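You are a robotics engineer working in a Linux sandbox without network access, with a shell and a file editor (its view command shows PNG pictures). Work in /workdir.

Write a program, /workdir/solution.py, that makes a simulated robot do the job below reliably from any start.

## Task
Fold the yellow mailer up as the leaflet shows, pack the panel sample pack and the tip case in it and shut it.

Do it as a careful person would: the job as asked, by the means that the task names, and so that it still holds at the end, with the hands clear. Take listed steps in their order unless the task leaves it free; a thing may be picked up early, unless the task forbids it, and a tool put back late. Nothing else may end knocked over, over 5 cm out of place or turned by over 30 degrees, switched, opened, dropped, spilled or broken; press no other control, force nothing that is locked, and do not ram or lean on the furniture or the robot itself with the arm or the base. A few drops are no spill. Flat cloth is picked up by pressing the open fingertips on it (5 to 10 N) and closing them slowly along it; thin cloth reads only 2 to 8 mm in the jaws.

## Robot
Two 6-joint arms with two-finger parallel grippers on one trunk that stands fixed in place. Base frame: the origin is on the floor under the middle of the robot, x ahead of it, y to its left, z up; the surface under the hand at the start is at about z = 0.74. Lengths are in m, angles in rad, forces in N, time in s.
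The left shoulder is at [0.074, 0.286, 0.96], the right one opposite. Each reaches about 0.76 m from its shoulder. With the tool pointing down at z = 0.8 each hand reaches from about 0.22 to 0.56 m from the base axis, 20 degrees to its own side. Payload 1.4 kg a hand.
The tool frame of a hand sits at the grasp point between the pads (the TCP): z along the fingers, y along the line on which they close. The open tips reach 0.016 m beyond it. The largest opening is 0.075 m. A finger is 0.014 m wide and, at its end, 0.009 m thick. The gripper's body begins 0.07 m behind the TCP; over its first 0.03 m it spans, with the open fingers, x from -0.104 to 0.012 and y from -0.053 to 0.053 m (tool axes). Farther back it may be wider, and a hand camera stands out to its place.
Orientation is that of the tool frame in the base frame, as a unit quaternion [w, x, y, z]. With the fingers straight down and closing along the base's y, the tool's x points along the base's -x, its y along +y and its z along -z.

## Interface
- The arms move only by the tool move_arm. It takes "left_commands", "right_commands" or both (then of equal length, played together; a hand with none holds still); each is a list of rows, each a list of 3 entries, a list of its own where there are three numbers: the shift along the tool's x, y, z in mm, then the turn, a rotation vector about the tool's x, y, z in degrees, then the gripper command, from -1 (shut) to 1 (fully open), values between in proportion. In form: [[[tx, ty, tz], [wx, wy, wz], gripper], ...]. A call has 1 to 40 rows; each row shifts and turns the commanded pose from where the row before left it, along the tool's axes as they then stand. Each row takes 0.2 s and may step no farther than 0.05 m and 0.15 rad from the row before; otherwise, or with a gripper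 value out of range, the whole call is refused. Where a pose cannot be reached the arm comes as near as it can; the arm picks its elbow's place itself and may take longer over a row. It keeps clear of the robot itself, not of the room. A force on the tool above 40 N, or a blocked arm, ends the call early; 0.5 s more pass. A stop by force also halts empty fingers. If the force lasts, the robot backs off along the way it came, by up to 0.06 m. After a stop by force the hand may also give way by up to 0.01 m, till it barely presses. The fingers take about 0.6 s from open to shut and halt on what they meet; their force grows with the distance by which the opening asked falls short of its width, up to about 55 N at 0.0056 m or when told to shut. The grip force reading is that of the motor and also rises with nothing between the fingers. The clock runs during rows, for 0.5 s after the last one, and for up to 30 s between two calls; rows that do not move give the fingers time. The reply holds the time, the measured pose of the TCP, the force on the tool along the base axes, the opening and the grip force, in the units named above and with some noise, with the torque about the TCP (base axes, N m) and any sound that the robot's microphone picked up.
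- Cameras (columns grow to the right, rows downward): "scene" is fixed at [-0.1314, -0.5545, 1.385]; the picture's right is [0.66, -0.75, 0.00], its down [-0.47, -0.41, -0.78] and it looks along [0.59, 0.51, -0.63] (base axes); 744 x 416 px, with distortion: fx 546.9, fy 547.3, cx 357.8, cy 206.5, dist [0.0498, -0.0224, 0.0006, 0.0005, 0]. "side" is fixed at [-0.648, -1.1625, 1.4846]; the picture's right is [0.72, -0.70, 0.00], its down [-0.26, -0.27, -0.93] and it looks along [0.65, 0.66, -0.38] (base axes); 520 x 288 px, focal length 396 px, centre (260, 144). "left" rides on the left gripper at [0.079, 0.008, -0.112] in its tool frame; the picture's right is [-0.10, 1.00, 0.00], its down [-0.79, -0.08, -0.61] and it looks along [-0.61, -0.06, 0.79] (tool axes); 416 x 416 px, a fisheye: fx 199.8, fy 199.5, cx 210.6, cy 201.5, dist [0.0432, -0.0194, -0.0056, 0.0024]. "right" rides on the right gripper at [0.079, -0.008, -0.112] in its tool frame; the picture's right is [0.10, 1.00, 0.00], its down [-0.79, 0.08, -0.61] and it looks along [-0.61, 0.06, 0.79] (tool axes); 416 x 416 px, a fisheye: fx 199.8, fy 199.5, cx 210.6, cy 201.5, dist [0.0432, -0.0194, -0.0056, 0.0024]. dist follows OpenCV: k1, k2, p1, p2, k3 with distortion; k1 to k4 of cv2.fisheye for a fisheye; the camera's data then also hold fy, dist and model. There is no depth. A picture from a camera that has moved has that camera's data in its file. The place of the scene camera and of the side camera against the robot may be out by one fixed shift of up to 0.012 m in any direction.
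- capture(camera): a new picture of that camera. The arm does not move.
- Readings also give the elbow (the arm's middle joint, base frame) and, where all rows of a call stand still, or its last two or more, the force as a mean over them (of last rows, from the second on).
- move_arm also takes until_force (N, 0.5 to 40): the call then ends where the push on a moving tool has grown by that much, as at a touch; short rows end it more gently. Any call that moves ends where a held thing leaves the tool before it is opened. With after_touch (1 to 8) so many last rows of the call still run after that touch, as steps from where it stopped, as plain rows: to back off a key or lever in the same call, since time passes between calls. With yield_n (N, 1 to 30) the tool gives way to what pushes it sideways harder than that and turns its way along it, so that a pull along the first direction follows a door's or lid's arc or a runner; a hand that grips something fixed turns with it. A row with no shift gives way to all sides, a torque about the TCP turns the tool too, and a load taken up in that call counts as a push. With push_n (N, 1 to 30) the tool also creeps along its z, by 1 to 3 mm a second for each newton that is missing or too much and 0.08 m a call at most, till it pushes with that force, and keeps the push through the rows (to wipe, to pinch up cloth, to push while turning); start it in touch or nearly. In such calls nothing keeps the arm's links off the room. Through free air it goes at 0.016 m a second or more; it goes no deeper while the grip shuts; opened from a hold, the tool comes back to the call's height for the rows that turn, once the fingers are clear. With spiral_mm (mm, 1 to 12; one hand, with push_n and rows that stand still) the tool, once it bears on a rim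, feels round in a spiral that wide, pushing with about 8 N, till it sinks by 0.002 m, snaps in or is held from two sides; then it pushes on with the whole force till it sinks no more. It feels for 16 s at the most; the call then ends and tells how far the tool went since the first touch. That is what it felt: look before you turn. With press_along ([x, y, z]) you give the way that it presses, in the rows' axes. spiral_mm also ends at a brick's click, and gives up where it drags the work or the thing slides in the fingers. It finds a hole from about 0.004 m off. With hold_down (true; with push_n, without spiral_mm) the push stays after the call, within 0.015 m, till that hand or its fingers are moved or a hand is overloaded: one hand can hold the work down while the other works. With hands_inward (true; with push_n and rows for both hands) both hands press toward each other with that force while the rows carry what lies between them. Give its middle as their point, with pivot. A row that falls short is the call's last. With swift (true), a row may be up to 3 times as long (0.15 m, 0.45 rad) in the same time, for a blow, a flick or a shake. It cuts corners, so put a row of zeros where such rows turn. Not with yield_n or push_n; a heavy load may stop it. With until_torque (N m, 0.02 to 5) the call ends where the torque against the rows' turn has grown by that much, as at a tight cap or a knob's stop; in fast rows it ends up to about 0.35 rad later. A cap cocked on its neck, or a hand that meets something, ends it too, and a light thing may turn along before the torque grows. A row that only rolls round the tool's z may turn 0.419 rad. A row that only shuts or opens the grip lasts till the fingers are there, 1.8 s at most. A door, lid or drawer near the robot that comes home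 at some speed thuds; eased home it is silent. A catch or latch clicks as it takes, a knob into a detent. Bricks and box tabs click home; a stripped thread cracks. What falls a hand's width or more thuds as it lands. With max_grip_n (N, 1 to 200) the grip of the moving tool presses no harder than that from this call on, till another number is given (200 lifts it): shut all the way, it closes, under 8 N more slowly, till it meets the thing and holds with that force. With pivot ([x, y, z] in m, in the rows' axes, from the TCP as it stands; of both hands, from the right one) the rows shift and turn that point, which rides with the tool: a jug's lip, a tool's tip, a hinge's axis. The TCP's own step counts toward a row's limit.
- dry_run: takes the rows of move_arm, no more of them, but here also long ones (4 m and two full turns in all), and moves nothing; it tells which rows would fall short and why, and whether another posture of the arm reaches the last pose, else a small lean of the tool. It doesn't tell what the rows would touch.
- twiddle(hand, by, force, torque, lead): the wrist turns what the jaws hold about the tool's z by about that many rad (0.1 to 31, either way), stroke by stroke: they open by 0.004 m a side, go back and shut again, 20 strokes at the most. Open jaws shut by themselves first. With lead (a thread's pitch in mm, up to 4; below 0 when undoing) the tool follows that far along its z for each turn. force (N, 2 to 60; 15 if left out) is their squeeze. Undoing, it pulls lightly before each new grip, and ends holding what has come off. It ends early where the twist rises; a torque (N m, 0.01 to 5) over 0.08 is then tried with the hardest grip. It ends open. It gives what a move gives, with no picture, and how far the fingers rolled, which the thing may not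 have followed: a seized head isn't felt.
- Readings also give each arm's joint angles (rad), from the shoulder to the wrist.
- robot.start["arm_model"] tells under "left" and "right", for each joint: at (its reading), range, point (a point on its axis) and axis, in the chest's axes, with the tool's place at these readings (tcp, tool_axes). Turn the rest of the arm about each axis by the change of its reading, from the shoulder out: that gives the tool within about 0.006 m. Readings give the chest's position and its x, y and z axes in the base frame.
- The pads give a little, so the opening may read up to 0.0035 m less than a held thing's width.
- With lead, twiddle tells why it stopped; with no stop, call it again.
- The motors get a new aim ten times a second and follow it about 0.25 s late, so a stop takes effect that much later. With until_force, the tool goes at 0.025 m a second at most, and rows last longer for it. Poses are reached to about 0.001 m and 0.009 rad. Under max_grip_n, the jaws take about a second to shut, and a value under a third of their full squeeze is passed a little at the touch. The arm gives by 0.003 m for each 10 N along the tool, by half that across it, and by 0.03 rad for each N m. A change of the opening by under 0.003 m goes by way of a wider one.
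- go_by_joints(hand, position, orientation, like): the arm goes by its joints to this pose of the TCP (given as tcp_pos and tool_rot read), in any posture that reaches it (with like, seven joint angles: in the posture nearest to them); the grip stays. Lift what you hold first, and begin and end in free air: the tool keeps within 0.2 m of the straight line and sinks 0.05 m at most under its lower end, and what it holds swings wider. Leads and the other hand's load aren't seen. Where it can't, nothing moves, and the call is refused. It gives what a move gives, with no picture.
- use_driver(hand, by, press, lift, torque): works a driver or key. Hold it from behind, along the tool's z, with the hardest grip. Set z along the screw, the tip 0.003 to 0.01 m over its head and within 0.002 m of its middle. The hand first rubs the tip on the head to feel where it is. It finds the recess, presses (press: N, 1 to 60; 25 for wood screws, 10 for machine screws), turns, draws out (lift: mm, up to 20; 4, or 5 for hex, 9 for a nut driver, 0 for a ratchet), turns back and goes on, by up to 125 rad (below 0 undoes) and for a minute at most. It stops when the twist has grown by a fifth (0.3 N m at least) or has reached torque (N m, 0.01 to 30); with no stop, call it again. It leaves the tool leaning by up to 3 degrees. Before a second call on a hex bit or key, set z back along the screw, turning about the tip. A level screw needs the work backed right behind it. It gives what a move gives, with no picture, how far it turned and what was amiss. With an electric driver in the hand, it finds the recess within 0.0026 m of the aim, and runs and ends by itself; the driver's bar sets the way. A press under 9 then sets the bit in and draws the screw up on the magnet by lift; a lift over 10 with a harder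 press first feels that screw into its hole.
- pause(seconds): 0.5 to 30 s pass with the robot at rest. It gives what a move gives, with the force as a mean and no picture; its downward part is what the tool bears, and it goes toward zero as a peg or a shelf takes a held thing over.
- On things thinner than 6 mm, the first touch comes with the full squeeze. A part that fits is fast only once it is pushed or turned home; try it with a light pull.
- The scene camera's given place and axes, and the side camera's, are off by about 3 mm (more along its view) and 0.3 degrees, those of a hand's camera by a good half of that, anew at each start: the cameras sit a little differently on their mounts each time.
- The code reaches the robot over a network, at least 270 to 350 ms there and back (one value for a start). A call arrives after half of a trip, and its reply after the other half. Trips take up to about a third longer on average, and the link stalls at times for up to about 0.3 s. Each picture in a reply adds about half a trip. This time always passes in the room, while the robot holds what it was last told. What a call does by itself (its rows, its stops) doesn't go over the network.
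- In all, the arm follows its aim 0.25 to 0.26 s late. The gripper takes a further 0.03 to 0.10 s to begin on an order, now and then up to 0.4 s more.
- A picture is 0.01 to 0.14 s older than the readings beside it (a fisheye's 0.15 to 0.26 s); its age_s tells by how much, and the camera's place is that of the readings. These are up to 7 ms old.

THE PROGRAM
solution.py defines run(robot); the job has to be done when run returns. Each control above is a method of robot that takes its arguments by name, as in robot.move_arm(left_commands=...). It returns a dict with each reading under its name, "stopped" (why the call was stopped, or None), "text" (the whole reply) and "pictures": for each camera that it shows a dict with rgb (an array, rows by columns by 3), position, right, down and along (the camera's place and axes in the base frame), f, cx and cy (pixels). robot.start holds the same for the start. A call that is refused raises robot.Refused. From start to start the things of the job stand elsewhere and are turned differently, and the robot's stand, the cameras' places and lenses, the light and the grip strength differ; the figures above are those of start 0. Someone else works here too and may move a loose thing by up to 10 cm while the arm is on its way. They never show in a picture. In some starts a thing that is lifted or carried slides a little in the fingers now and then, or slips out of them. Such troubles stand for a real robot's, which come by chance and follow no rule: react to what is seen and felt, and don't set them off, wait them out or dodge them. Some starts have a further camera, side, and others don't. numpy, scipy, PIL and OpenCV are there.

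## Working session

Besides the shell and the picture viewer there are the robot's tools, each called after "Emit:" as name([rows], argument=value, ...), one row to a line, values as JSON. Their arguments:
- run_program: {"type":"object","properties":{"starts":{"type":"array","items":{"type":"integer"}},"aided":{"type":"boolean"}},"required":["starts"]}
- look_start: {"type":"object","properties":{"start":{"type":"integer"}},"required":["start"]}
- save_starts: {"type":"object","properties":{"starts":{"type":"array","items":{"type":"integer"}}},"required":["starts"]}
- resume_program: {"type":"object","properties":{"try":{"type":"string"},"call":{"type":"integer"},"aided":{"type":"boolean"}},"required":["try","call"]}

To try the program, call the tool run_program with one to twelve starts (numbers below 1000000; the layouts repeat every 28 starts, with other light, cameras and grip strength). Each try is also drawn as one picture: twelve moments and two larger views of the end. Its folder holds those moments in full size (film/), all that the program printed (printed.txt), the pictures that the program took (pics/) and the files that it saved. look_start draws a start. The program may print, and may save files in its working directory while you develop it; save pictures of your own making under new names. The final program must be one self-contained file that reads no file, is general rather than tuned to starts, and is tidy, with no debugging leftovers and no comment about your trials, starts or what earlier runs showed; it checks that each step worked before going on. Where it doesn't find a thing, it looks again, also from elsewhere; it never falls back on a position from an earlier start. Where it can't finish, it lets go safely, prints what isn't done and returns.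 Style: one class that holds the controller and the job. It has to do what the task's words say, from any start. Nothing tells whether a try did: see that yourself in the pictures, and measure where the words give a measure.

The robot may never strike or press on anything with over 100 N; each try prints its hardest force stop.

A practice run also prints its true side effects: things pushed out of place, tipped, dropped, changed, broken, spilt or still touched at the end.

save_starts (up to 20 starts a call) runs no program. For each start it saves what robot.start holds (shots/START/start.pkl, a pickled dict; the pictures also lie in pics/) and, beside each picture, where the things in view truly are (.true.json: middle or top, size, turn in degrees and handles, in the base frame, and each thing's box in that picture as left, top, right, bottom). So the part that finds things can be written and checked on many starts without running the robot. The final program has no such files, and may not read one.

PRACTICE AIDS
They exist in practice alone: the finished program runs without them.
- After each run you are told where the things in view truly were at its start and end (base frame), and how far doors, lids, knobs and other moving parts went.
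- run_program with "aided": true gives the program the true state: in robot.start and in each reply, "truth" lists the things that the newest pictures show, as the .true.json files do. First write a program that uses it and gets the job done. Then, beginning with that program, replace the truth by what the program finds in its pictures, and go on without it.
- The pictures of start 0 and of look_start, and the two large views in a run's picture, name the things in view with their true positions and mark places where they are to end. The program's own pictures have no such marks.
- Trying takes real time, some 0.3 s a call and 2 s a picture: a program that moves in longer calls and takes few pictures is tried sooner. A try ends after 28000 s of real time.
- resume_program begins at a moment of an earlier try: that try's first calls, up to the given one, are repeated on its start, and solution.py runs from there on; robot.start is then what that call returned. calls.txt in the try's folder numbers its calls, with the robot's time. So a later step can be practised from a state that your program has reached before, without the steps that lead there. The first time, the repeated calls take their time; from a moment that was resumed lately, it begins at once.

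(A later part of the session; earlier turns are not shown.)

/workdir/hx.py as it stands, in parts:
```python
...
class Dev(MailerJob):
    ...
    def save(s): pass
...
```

View /workdir/v/ends101.png

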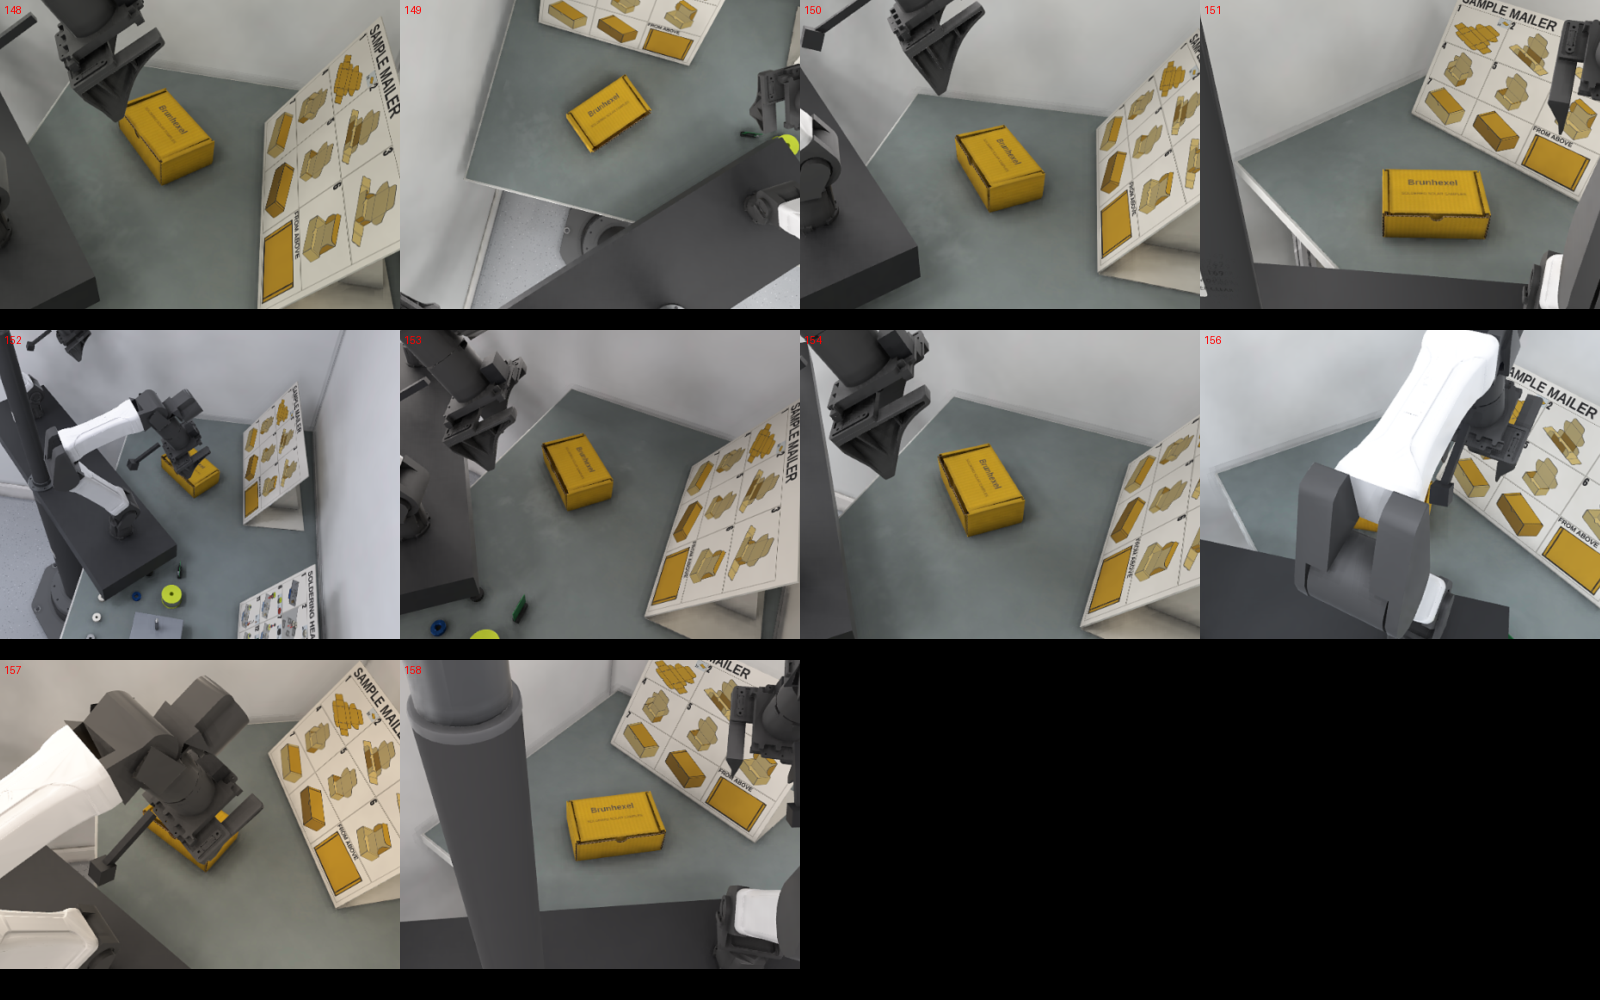

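Emit:
run_program(starts=[155,159,160,161,162], aided=false)

```text
start 155: the program ran to its end; ended at 1183 s after 538 calls; force stops 2, the hardest at 40 N; side effects: sb tips on the floor; picture: runs/102_start155/film.png
truly, at the start (base frame, m): yellow mailer middle [0.276, -0.243, 0.743], turned 175.0 degrees; panel sample pack middle [0.375, 0.059, 0.749], turned -88.0 degrees; yellow mailer inside top [0.276, -0.247, 0.745], turned 175.0 degrees; tip case middle [0.583, -0.118, 0.748], turned -136.0 degrees; yellow mailer back wall middle [0.268, -0.326, 0.745], turned to -1.0 degrees (shut 90.0, open 0.0); yellow mailer lid middle [0.26, -0.408, 0.745], turned to -0.2 degrees (shut 90.0, open 0.0); yellow mailer left back ear middle [0.376, -0.335, 0.745], turned to -0.0 degrees (shut 90.0, open 0.0); yellow mailer left lid wing middle [0.358, -0.417, 0.745], turned to 0.2 degrees (shut 90.0, open 0.0); yellow mailer right back ear middle [0.16, -0.314, 0.744], turned to -0.0 degrees (shut 90.0, open 0.0); leaflet middle [0.448, -0.468, 0.873], turned -133.0 degrees; yellow mailer right lid wing middle [0.162, -0.399, 0.745], turned to -0.0 degrees (shut 90.0, open 0.0); yellow mailer left outer wall middle [0.393, -0.254, 0.743], turned to -0.3 degrees (shut 90.0, open 0.0); yellow mailer tuck flap middle [0.253, -0.485, 0.744], turned to -2.0 degrees (shut 90.0, open 0.0); yellow mailer right outer wall middle [0.158, -0.232, 0.743], turned to 0.1 degrees (shut 90.0, open 0.0); yellow mailer left wall top middle [0.426, -0.257, 0.743], turned to 0.4 degrees (shut 90.0, open 0.0); yellow mailer front wall middle [0.284, -0.16, 0.742], turned to 1.3 degrees (shut 90.0, open 0.0)
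truly, at the end (base frame, m): yellow mailer middle [0.53, -0.142, 0.746], turned 169.0 degrees; panel sample pack middle [0.375, 0.059, 0.749], turned -88.0 degrees; yellow mailer inside top [0.53, -0.146, 0.748], turned 169.0 degrees; tip case middle [0.636, -0.151, 0.008], turned 171.0 degrees; yellow mailer right lid wing middle [0.401, -0.285, 0.751], turned to 0.1 degrees (shut 90.0, open 0.0); driver card middle [0.12, -0.495, 0.76], turned -130.0 degrees; yellow mailer right back ear middle [0.408, -0.201, 0.75], turned to 0.1 degrees (shut 90.0, open 0.0); brake nut middle [0.046, -0.442, 0.747], turned -135.0 degrees; yellow mailer tuck flap middle [0.482, -0.381, 0.752], turned to -0.0 degrees (shut 90.0, open 0.0); yellow mailer lid middle [0.498, -0.304, 0.752], turned to -1.0 degrees (shut 90.0, open 0.0); yellow mailer right inner wall middle [0.351, -0.106, 0.745], turned to 0.1 degrees (shut 90.0, open 0.0); wire spool middle [0.053, -0.548, 0.757], turned -135.0 degrees; yellow mailer right wall top middle [0.383, -0.112, 0.745], turned to -0.1 degrees (shut 90.0, open 0.0); yellow mailer right outer wall middle [0.415, -0.119, 0.745], turned to 0.1 degrees (shut 90.0, open 0.0); yellow mailer back wall middle [0.514, -0.224, 0.751], turned to -2.2 degrees (shut 90.0, open 0.0); brake disc middle [-0.05, -0.396, 0.744], turned -135.0 degrees
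truly, parts that move: yellow mailer back wall turns from 90 (shut) to 0 (open) degrees: -1 at the start, -1 to -1 on the way, -1 at the end; yellow mailer lid turns from 90 (shut) to 0 (open) degrees: -0.2 at the start, -0.2 to -0.2 on the way, -0.2 at the end; yellow mailer left back ear turns from 90 (shut) to 0 (open) degrees: -0 at the start, -0 to -0 on the way, -0 at the end; yellow mailer left lid wing turns from 90 (shut) to 0 (open) degrees: 0.2 at the start, 0.2 to 0.2 on the way, 0.2 at the end; yellow mailer right back ear turns from 90 (shut) to 0 (open) degrees: -0 at the start, -0 to -0 on the way, -0 at the end; yellow mailer right lid wing turns from 90 (shut) to 0 (open) degrees: -0 at the start, -0 to -0 on the way, -0 at the end; yellow mailer left outer wall turns from 90 (shut) to 0 (open) degrees: -0.3 at the start, -0.3 to -0.3 on the way, -0.3 at the end; yellow mailer tuck flap turns from 90 (shut) to 0 (open) degrees: -2 at the start, -2 to -2 on the way, -2 at the end
While finding the mailer: the mailer has moved.
While finding the mailer: the mailer has moved.
While finding the mailer: the mailer has moved.
While finding the mailer: the mailer has moved.
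While finding the mailer: the mailer has moved.
While finding the mailer: the mailer has moved.
Not done: raising the front wall, freeing the blank, folding the back wall, folding the front wall, folding the left back ear, folding the left front ear, folding the right back ear, folding the right front ear, rolling the right wall, rolling the left wall, packing the tip case, packing the sample pack, folding the right wing, folding the tuck flap, folding the left wing, shutting the lid

start 159: the program ran to its end; ended at 1293 s after 578 calls; force stops 0; side effects: none; picture: runs/102_start159/film.png
truly, at the start (base frame, m): yellow mailer middle [0.417, -0.006, 0.741], turned -122.0 degrees; panel sample pack middle [0.506, 0.271, 0.749], turned -19.0 degrees; yellow mailer inside top [0.421, -0.008, 0.743], turned -122.0 degrees; tip case middle [0.562, 0.352, 0.748], turned 23.0 degrees; yellow mailer right front ear middle [0.29, -0.054, 0.741], turned to -0.0 degrees (shut 90.0, open 0.0); yellow mailer front wall middle [0.347, 0.038, 0.741], turned to 0.0 degrees (shut 90.0, open 0.0); yellow mailer right outer wall middle [0.354, -0.106, 0.741], turned to -0.0 degrees (shut 90.0, open 0.0); yellow mailer right wall top middle [0.337, -0.134, 0.741], turned to 0.0 degrees (shut 90.0, open 0.0); yellow mailer right inner wall middle [0.319, -0.161, 0.741], turned to 0.0 degrees (shut 90.0, open 0.0); yellow mailer left front ear middle [0.406, 0.13, 0.741], turned to -0.0 degrees (shut 90.0, open 0.0); yellow mailer right back ear middle [0.429, -0.142, 0.741], turned to 0.0 degrees (shut 90.0, open 0.0); yellow mailer back wall middle [0.488, -0.051, 0.741], turned to -0.0 degrees (shut 90.0, open 0.0); yellow mailer left wall top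 middle [0.498, 0.121, 0.741], turned to 0.0 degrees (shut 90.0, open 0.0); yellow mailer left outer wall middle [0.48, 0.094, 0.741], turned to -0.0 degrees (shut 90.0, open 0.0); yellow mailer left inner wall middle [0.515, 0.149, 0.741], turned to 0.0 degrees (shut 90.0, open 0.0); yellow mailer left back ear middle [0.545, 0.042, 0.741], turned to 0.0 degrees (shut 90.0, open 0.0)
truly, at the end (base frame, m): yellow mailer middle [0.43, -0.042, 0.741], turned -84.0 degrees; panel sample pack middle [0.418, -0.05, 0.752], turned -84.0 degrees; yellow mailer inside top [0.434, -0.042, 0.743], turned -84.0 degrees; tip case middle [0.465, -0.044, 0.751], turned -83.0 degrees; feed gear middle [0.28, -0.38, 0.744], turned -90.0 degrees; brake disc middle [0.295, -0.315, 0.744], turned -90.0 degrees; feed gear middle [0.28, -0.44, 0.744], turned -90.0 degrees; pressure washer middle [0.375, -0.36, 0.744], turned -90.0 degrees; feed roller middle [0.28, -0.5, 0.745], turned -90.0 degrees; brake nut middle [0.395, -0.28, 0.747], turned -90.0 degrees; feed roller middle [0.28, -0.56, 0.745], turned -90.0 degrees; wire spool middle [0.475, -0.35, 0.757], turned -90.0 degrees; yellow mailer right wall top middle [0.439, -0.127, 0.801], turned to 86.6 degrees (shut 90.0, open 0.0); yellow mailer right front ear middle [0.406, -0.13, 0.772], turned to 89.4 degrees (shut 90.0, open 0.0); driver card middle [0.485, -0.265, 0.76], turned -85.0 degrees; yellow mailer right outer wall middle [0.439, -0.13, 0.771], turned to 89.5 degrees (shut 90.0, open 0.0)
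truly, parts that move: yellow mailer right front ear turns from 90 (shut) to 0 (open) degrees: -0 at the start, -0 to -0 on the way, 0 at the end; yellow mailer front wall turns from 90 (shut) to 0 (open) degrees: 0 at the start, 0 to 0 on the way, 0 at the end; yellow mailer right outer wall turns from 90 (shut) to 0 (open) degrees: -0 at the start, -0 to -0 on the way, 0 at the end; yellow mailer right wall top turns from 90 (shut) to 0 (open) degrees: 0 at the start, 0 to 0 on the way, 0 at the end; yellow mailer right inner wall turns from 90 (shut) to 0 (open) degrees: 0 at the start, 0 to 0 on the way, 0 at the end; yellow mailer left front ear turns from 90 (shut) to 0 (open) degrees: -0 at the start, -0 to -0 on the way, -0 at the end; yellow mailer right back ear turns from 90 (shut) to 0 (open) degrees: 0 at the start, 0 to 0 on the way, 0 at the end; yellow mailer back wall turns from 90 (shut) to 0 (open) degrees: -0 at the start, -0 to -0 on the way, -0 at the end
While packing the tip case: the tip case is not in the left hand.
The mailer is folded, packed and shut.

start 160: the program ran to its end; ended at 1608 s after 726 calls; force stops 0; side effects: none; picture: runs/102_start160/film.png
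truly, at the start (base frame, m): yellow mailer middle [0.241, -0.28, 0.741], turned -163.0 degrees; panel sample pack middle [0.465, -0.054, 0.749], turned 54.0 degrees; yellow mailer inside top [0.242, -0.284, 0.743], turned -163.0 degrees; tip case middle [0.554, -0.124, 0.748], turned -175.0 degrees; yellow mailer lid middle [0.289, -0.438, 0.741], turned to -0.0 degrees (shut 90.0, open 0.0); yellow mailer back wall middle [0.265, -0.36, 0.741], turned to -0.0 degrees (shut 90.0, open 0.0); yellow mailer right lid wing middle [0.195, -0.467, 0.741], turned to 0.0 degrees (shut 90.0, open 0.0); yellow mailer tuck flap middle [0.312, -0.513, 0.741], turned to -0.0 degrees (shut 90.0, open 0.0); yellow mailer left lid wing middle [0.384, -0.41, 0.741], turned to 0.0 degrees (shut 90.0, open 0.0); yellow mailer right back ear middle [0.161, -0.39, 0.741], turned to 0.0 degrees (shut 90.0, open 0.0); yellow mailer left back ear middle [0.369, -0.327, 0.741], turned to 0.0 degrees (shut 90.0, open 0.0); yellow mailer left front ear middle [0.321, -0.17, 0.741], turned to -0.0 degrees (shut 90.0, open 0.0); driver card middle [0.156, -0.53, 0.76], turned -130.0 degrees; yellow mailer front wall middle [0.216, -0.2, 0.741], turned to 0.0 degrees (shut 90.0, open 0.0); yellow mailer right outer wall middle [0.128, -0.315, 0.741], turned to -0.0 degrees (shut 90.0, open 0.0); yellow mailer left outer wall middle [0.354, -0.245, 0.741], turned to -0.0 degrees (shut 90.0, open 0.0)
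truly, at the end (base frame, m): yellow mailer middle [0.411, -0.261, 0.741], turned -97.0 degrees; panel sample pack middle [0.391, -0.266, 0.752], turned -98.0 degrees; yellow mailer inside top [0.415, -0.261, 0.743], turned -97.0 degrees; tip case middle [0.444, -0.269, 0.751], turned -96.0 degrees; yellow mailer right wall top middle [0.401, -0.345, 0.801], turned to 87.8 degrees (shut 90.0, open 0.0); yellow mailer lid middle [0.413, -0.261, 0.798], turned to 92.5 degrees (shut 90.0, open 0.0); yellow mailer front wall middle [0.358, -0.254, 0.771], turned to 90.3 degrees (shut 90.0, open 0.0); yellow mailer right lid wing middle [0.404, -0.334, 0.777], turned to 98.1 degrees (shut 90.0, open 0.0); yellow mailer tuck flap middle [0.361, -0.254, 0.77], turned to 86.9 degrees (shut 90.0, open 0.0); yellow mailer right inner wall middle [0.401, -0.341, 0.772], turned to 91.5 degrees (shut 90.0, open 0.0); yellow mailer right outer wall middle [0.401, -0.348, 0.771], turned to 89.5 degrees (shut 90.0, open 0.0); yellow mailer left wall top middle [0.422, -0.176, 0.801], turned to 90.0 degrees (shut 90.0, open 0.0); driver card middle [0.156, -0.53, 0.76], turned -130.0 degrees; yellow mailer left front ear middle [0.392, -0.172, 0.769], turned to 89.5 degrees (shut 90.0, open 0.0); yellow mailer left lid wing middle [0.422, -0.187, 0.777], turned to 98.2 degrees (shut 90.0, open 0.0); yellow mailer back wall middle [0.465, -0.267, 0.771], turned to 90.0 degrees (shut 90.0, open 0.0)
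truly, parts that move: yellow mailer lid turns from 90 (shut) to 0 (open) degrees: -0 at the start, -0 to -0 on the way, 0 at the end; yellow mailer back wall turns from 90 (shut) to 0 (open) degrees: -0 at the start, -0 to -0 on the way, -0 at the end; yellow mailer right lid wing turns from 90 (shut) to 0 (open) degrees: 0 at the start, 0 to 0 on the way, 0 at the end; yellow mailer tuck flap turns from 90 (shut) to 0 (open) degrees: -0 at the start, -0 to -0 on the way, -0 at the end; yellow mailer left lid wing turns from 90 (shut) to 0 (open) degrees: 0 at the start, 0 to 0 on the way, 0 at the end; yellow mailer right back ear turns from 90 (shut) to 0 (open) degrees: 0 at the start, 0 to 0 on the way, 0 at the end; yellow mailer left back ear turns from 90 (shut) to 0 (open) degrees: 0 at the start, 0 to 0 on the way, 0 at the end; yellow mailer left front ear turns from 90 (shut) to 0 (open) degrees: -0 at the start, -0 to -0 on the way, 0 at the end
While folding the back wall: the right arm fell short.
While folding the back wall: stopped in row 5 (right hand): the held thing left the tool.
While folding the right back ear: the tip case has moved.
The mailer is folded, packed and shut.

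start 161: the program ran to its end; ended at 1695 s after 766 calls; force stops 2, the hardest at 48 N; side effects: none; picture: runs/102_start161/film.png
truly, at the start (base frame, m): yellow mailer middle [0.238, -0.217, 0.741], turned 114.0 degrees; panel sample pack middle [0.477, -0.065, 0.749], turned -57.0 degrees; yellow mailer inside top [0.234, -0.219, 0.743], turned 114.0 degrees; tip case middle [0.329, -0.004, 0.748], turned -165.0 degrees; yellow mailer right front ear middle [0.269, -0.085, 0.741], turned to -0.0 degrees (shut 90.0, open 0.0); yellow mailer right wall top middle [0.177, -0.08, 0.741], turned to -0.0 degrees (shut 90.0, open 0.0); yellow mailer right inner wall middle [0.164, -0.05, 0.741], turned to -0.0 degrees (shut 90.0, open 0.0); yellow mailer right outer wall middle [0.19, -0.11, 0.741], turned to -0.0 degrees (shut 90.0, open 0.0); yellow mailer left wall top middle [0.3, -0.355, 0.741], turned to 0.0 degrees (shut 90.0, open 0.0); yellow mailer left inner wall middle [0.313, -0.385, 0.741], turned to 0.0 degrees (shut 90.0, open 0.0); yellow mailer front wall middle [0.314, -0.184, 0.741], turned to 0.0 degrees (shut 90.0, open 0.0); yellow mailer left outer wall middle [0.286, -0.325, 0.741], turned to -0.0 degrees (shut 90.0, open 0.0); yellow mailer left front ear middle [0.357, -0.283, 0.741], turned to -0.0 degrees (shut 90.0, open 0.0); yellow mailer left back ear middle [0.207, -0.35, 0.741], turned to 0.0 degrees (shut 90.0, open 0.0); leaflet middle [0.542, -0.466, 0.873], turned -140.0 degrees; yellow mailer back wall middle [0.162, -0.252, 0.741], turned to -0.0 degrees (shut 90.0, open 0.0)
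truly, at the end (base frame, m): yellow mailer middle [0.426, -0.239, 0.741], turned -97.0 degrees; panel sample pack middle [0.407, -0.243, 0.752], turned -97.0 degrees; yellow mailer inside top [0.43, -0.239, 0.743], turned -97.0 degrees; tip case middle [0.462, -0.247, 0.751], turned -96.0 degrees; yellow mailer right wall top middle [0.415, -0.324, 0.801], turned to 85.5 degrees (shut 90.0, open 0.0); yellow mailer right front ear middle [0.384, -0.32, 0.771], turned to 89.4 degrees (shut 90.0, open 0.0); yellow mailer front wall middle [0.371, -0.232, 0.771], turned to 87.2 degrees (shut 90.0, open 0.0); yellow mailer right outer wall middle [0.415, -0.327, 0.771], turned to 89.5 degrees (shut 90.0, open 0.0); yellow mailer right inner wall middle [0.416, -0.32, 0.772], turned to 93.8 degrees (shut 90.0, open 0.0); yellow mailer lid middle [0.43, -0.24, 0.798], turned to 95.3 degrees (shut 90.0, open 0.0); yellow mailer tuck flap middle [0.377, -0.233, 0.77], turned to 83.7 degrees (shut 90.0, open 0.0); driver card middle [0.12, -0.495, 0.76], turned -130.0 degrees; yellow mailer left wall top middle [0.436, -0.154, 0.801], turned to 87.9 degrees (shut 90.0, open 0.0); brake nut middle [0.046, -0.442, 0.747], turned -135.0 degrees; yellow mailer left front ear middle [0.405, -0.151, 0.771], turned to 89.4 degrees (shut 90.0, open 0.0); yellow mailer back wall middle [0.481, -0.246, 0.771], turned to 87.2 degrees (shut 90.0, open 0.0)
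truly, parts that move: yellow mailer right front ear turns from 90 (shut) to 0 (open) degrees: -0 at the start, -0 to -0 on the way, -0 at the end; yellow mailer right wall top turns from 90 (shut) to 0 (open) degrees: -0 at the start, -0 to -0 on the way, -0 at the end; yellow mailer right inner wall turns from 90 (shut) to 0 (open) degrees: -0 at the start, -0 to -0 on the way, -0 at the end; yellow mailer right outer wall turns from 90 (shut) to 0 (open) degrees: -0 at the start, -0 to -0 on the way, -0 at the end; yellow mailer left wall top turns from 90 (shut) to 0 (open) degrees: 0 at the start, 0 to 0 on the way, 0 at the end; yellow mailer left inner wall turns from 90 (shut) to 0 (open) degrees: 0 at the start, 0 to 0 on the way, 0 at the end; yellow mailer front wall turns from 90 (shut) to 0 (open) degrees: 0 at the start, 0 to 0 on the way, 0 at the end; yellow mailer left outer wall turns from 90 (shut) to 0 (open) degrees: -0 at the start, -0 to 0.3 on the way, 0.3 at the end
While rolling the right wall: stopped in row 15 (right hand): the force on the tool passed its limit at 44 N (the readings are from after the stop).
The mailer is folded, packed and shut.

start 162: the program ran to its end; ended at 1330 s after 609 calls; force stops 0; side effects: none; picture: runs/102_start162/film.png
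truly, at the start (base frame, m): yellow mailer middle [0.323, -0.167, 0.741], turned -135.0 degrees; panel sample pack middle [0.544, -0.098, 0.749], turned 53.0 degrees; yellow mailer inside top [0.326, -0.17, 0.743], turned -135.0 degrees; tip case middle [0.35, 0.063, 0.748], turned -68.0 degrees; yellow mailer right back ear middle [0.304, -0.302, 0.741], turned to 0.0 degrees (shut 90.0, open 0.0); yellow mailer back wall middle [0.382, -0.227, 0.741], turned to -0.0 degrees (shut 90.0, open 0.0); yellow mailer right outer wall middle [0.24, -0.251, 0.741], turned to -0.0 degrees (shut 90.0, open 0.0); yellow mailer right lid wing middle [0.371, -0.354, 0.741], turned to 0.0 degrees (shut 90.0, open 0.0); yellow mailer right wall top middle [0.216, -0.274, 0.741], turned to 0.0 degrees (shut 90.0, open 0.0); yellow mailer left front ear middle [0.342, -0.032, 0.741], turned to -0.0 degrees (shut 90.0, open 0.0); yellow mailer lid middle [0.44, -0.284, 0.741], turned to -0.0 degrees (shut 90.0, open 0.0); yellow mailer right inner wall middle [0.193, -0.297, 0.741], turned to 0.0 degrees (shut 90.0, open 0.0); yellow mailer front wall middle [0.264, -0.108, 0.741], turned to 0.0 degrees (shut 90.0, open 0.0); yellow mailer right front ear middle [0.188, -0.186, 0.741], turned to -0.0 degrees (shut 90.0, open 0.0); yellow mailer left back ear middle [0.458, -0.149, 0.741], turned to 0.0 degrees (shut 90.0, open 0.0); yellow mailer tuck flap middle [0.495, -0.34, 0.741], turned to -0.0 degrees (shut 90.0, open 0.0)
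truly, at the end (base frame, m): yellow mailer middle [0.405, -0.221, 0.741], turned -94.0 degrees; panel sample pack middle [0.393, -0.219, 0.752], turned -95.0 degrees; yellow mailer inside top [0.409, -0.222, 0.743], turned -94.0 degrees; tip case middle [0.441, -0.234, 0.751], turned -97.0 degrees; yellow mailer right wall top middle [0.4, -0.307, 0.801], turned to 89.3 degrees (shut 90.0, open 0.0); yellow mailer right front ear middle [0.367, -0.304, 0.772], turned to 89.4 degrees (shut 90.0, open 0.0); yellow mailer right lid wing middle [0.403, -0.297, 0.777], turned to 94.3 degrees (shut 90.0, open 0.0); yellow mailer right outer wall middle [0.4, -0.31, 0.771], turned to 89.5 degrees (shut 90.0, open 0.0); yellow mailer right inner wall middle [0.4, -0.303, 0.772], turned to 90.0 degrees (shut 90.0, open 0.0); yellow mailer front wall middle [0.349, -0.218, 0.771], turned to 85.0 degrees (shut 90.0, open 0.0); yellow mailer lid middle [0.408, -0.222, 0.798], turned to 93.0 degrees (shut 90.0, open 0.0); yellow mailer tuck flap middle [0.355, -0.218, 0.77], turned to 86.2 degrees (shut 90.0, open 0.0); yellow mailer right back ear middle [0.43, -0.308, 0.77], turned to 89.5 degrees (shut 90.0, open 0.0); driver card middle [0.12, -0.495, 0.76], turned -130.0 degrees; brake nut middle [0.046, -0.442, 0.747], turned -135.0 degrees; yellow mailer left wall top middle [0.411, -0.136, 0.801], turned to 86.7 degrees (shut 90.0, open 0.0)
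truly, parts that move: yellow mailer right back ear turns from 90 (shut) to 0 (open) degrees: 0 at the start, 0 to 0 on the way, 0 at the end; yellow mailer back wall turns from 90 (shut) to 0 (open) degrees: -0 at the start, -0 to -0 on the way, -0 at the end; yellow mailer right outer wall turns from 90 (shut) to 0 (open) degrees: -0 at the start, -0 to -0 on the way, -0 at the end; yellow mailer right lid wing turns from 90 (shut) to 0 (open) degrees: 0 at the start, 0 to 0 on the way, 0 at the end; yellow mailer right wall top turns from 90 (shut) to 0 (open) degrees: 0 at the start, 0 to 0 on the way, 0 at the end; yellow mailer left front ear turns from 90 (shut) to 0 (open) degrees: -0 at the start, -0 to -0 on the way, 0 at the end; yellow mailer lid turns from 90 (shut) to 0 (open) degrees: -0 at the start, -0 to -0 on the way, -0 at the end; yellow mailer right inner wall turns from 90 (shut) to 0 (open) degrees: 0 at the start, 0 to 0 on the way, 0 at the end
The mailer is folded, packed and shut.
```

```bash
cd /workdir && python3 - <<'E'
from PIL import Image, ImageDraw
import glob
out=Image.new('RGB',(1280,800))
for i,s in enumerate([159,160,161,162]):
    im=Image.open(sorted(glob.glob(f'runs/102_start{s}/film/*'))[-1]).convert('RGB')
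    ImageDraw.Draw(im).text((4,4),str(s),fill=(255,0,0))
    out.paste(im,((i%2)*640,(i//2)*400))
out.save('v/ends102.png')
E
cmp solution.py runs/102_start155/solution.py && cmp solution.py runs/101_start148/solution.py && echo same; grep -c "^class " solution.py; grep -n "^class \|^def run" solution.py; grep -niE "#.*\b(start [0-9]|trial|earlier run|debug|layout)" solution.py | head
```

```text
same
3
192:class Mishap(Exception):
196:class Impasse(Exception):
200:class MailerJob:
2355:def run(robot):
94:# Layout of the estimated state: per arm, its joints' offsets, sags and gains and the errors
```

View /workdir/runs/102_start155/film.png

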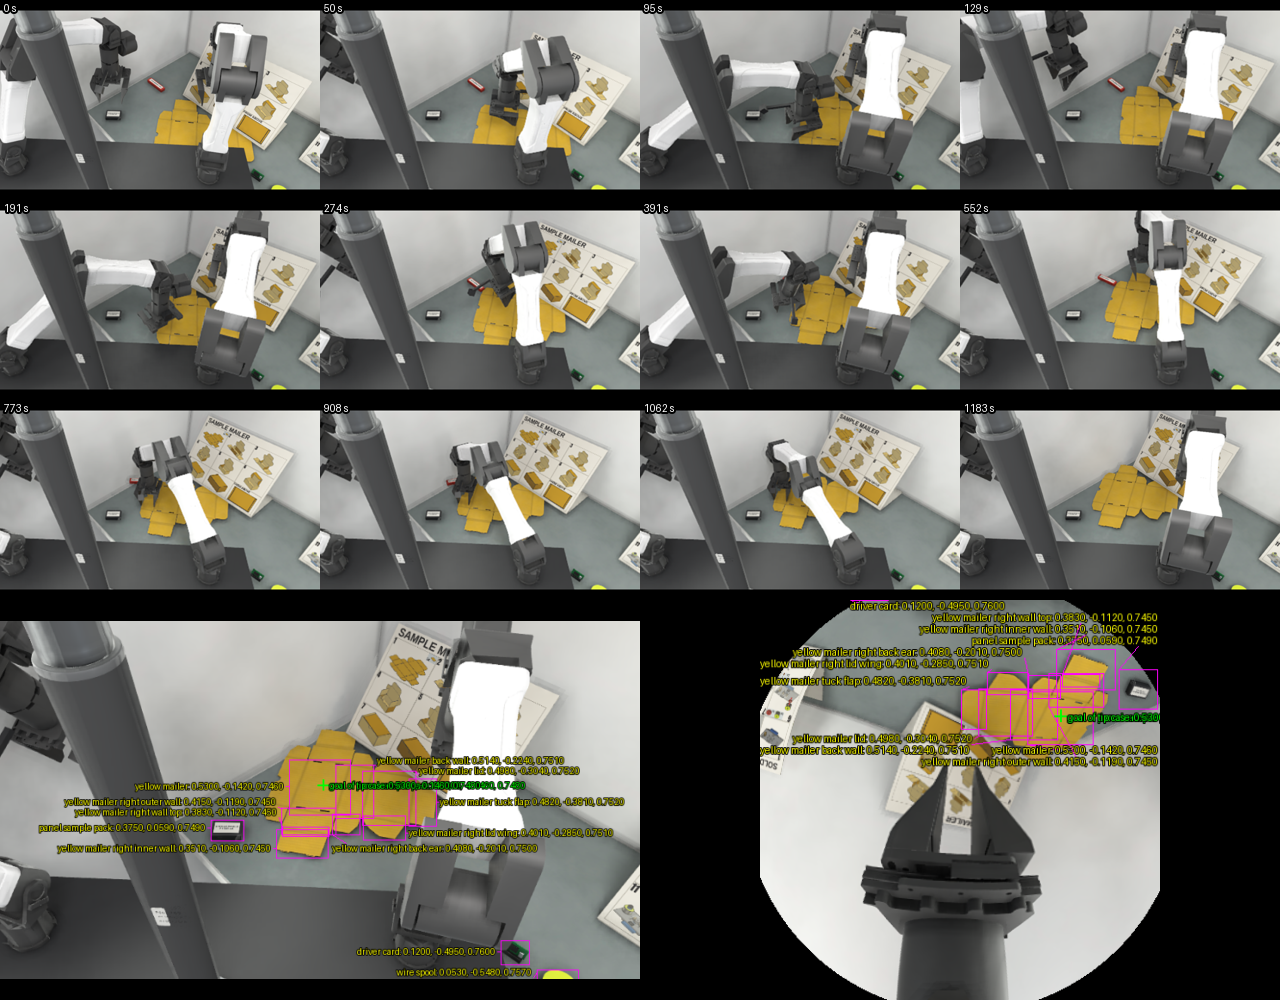

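View /workdir/v/ends102.png

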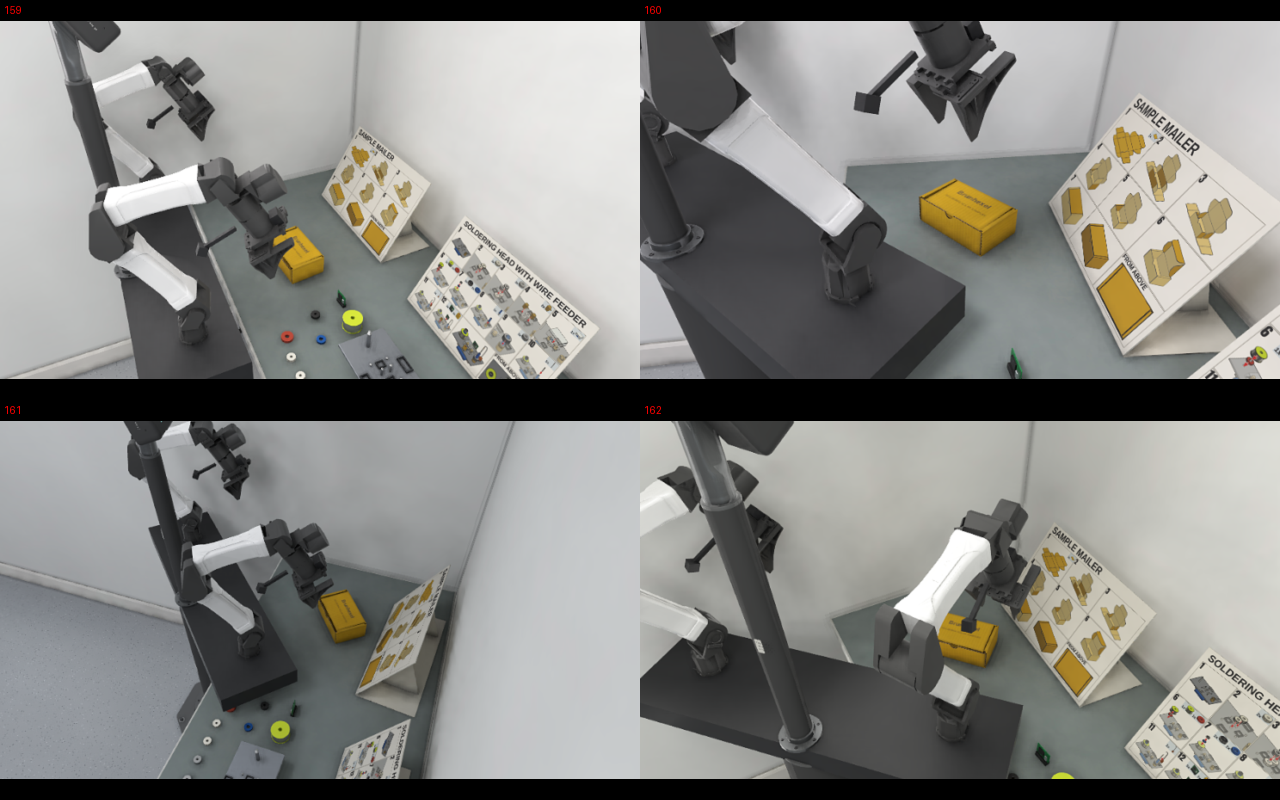

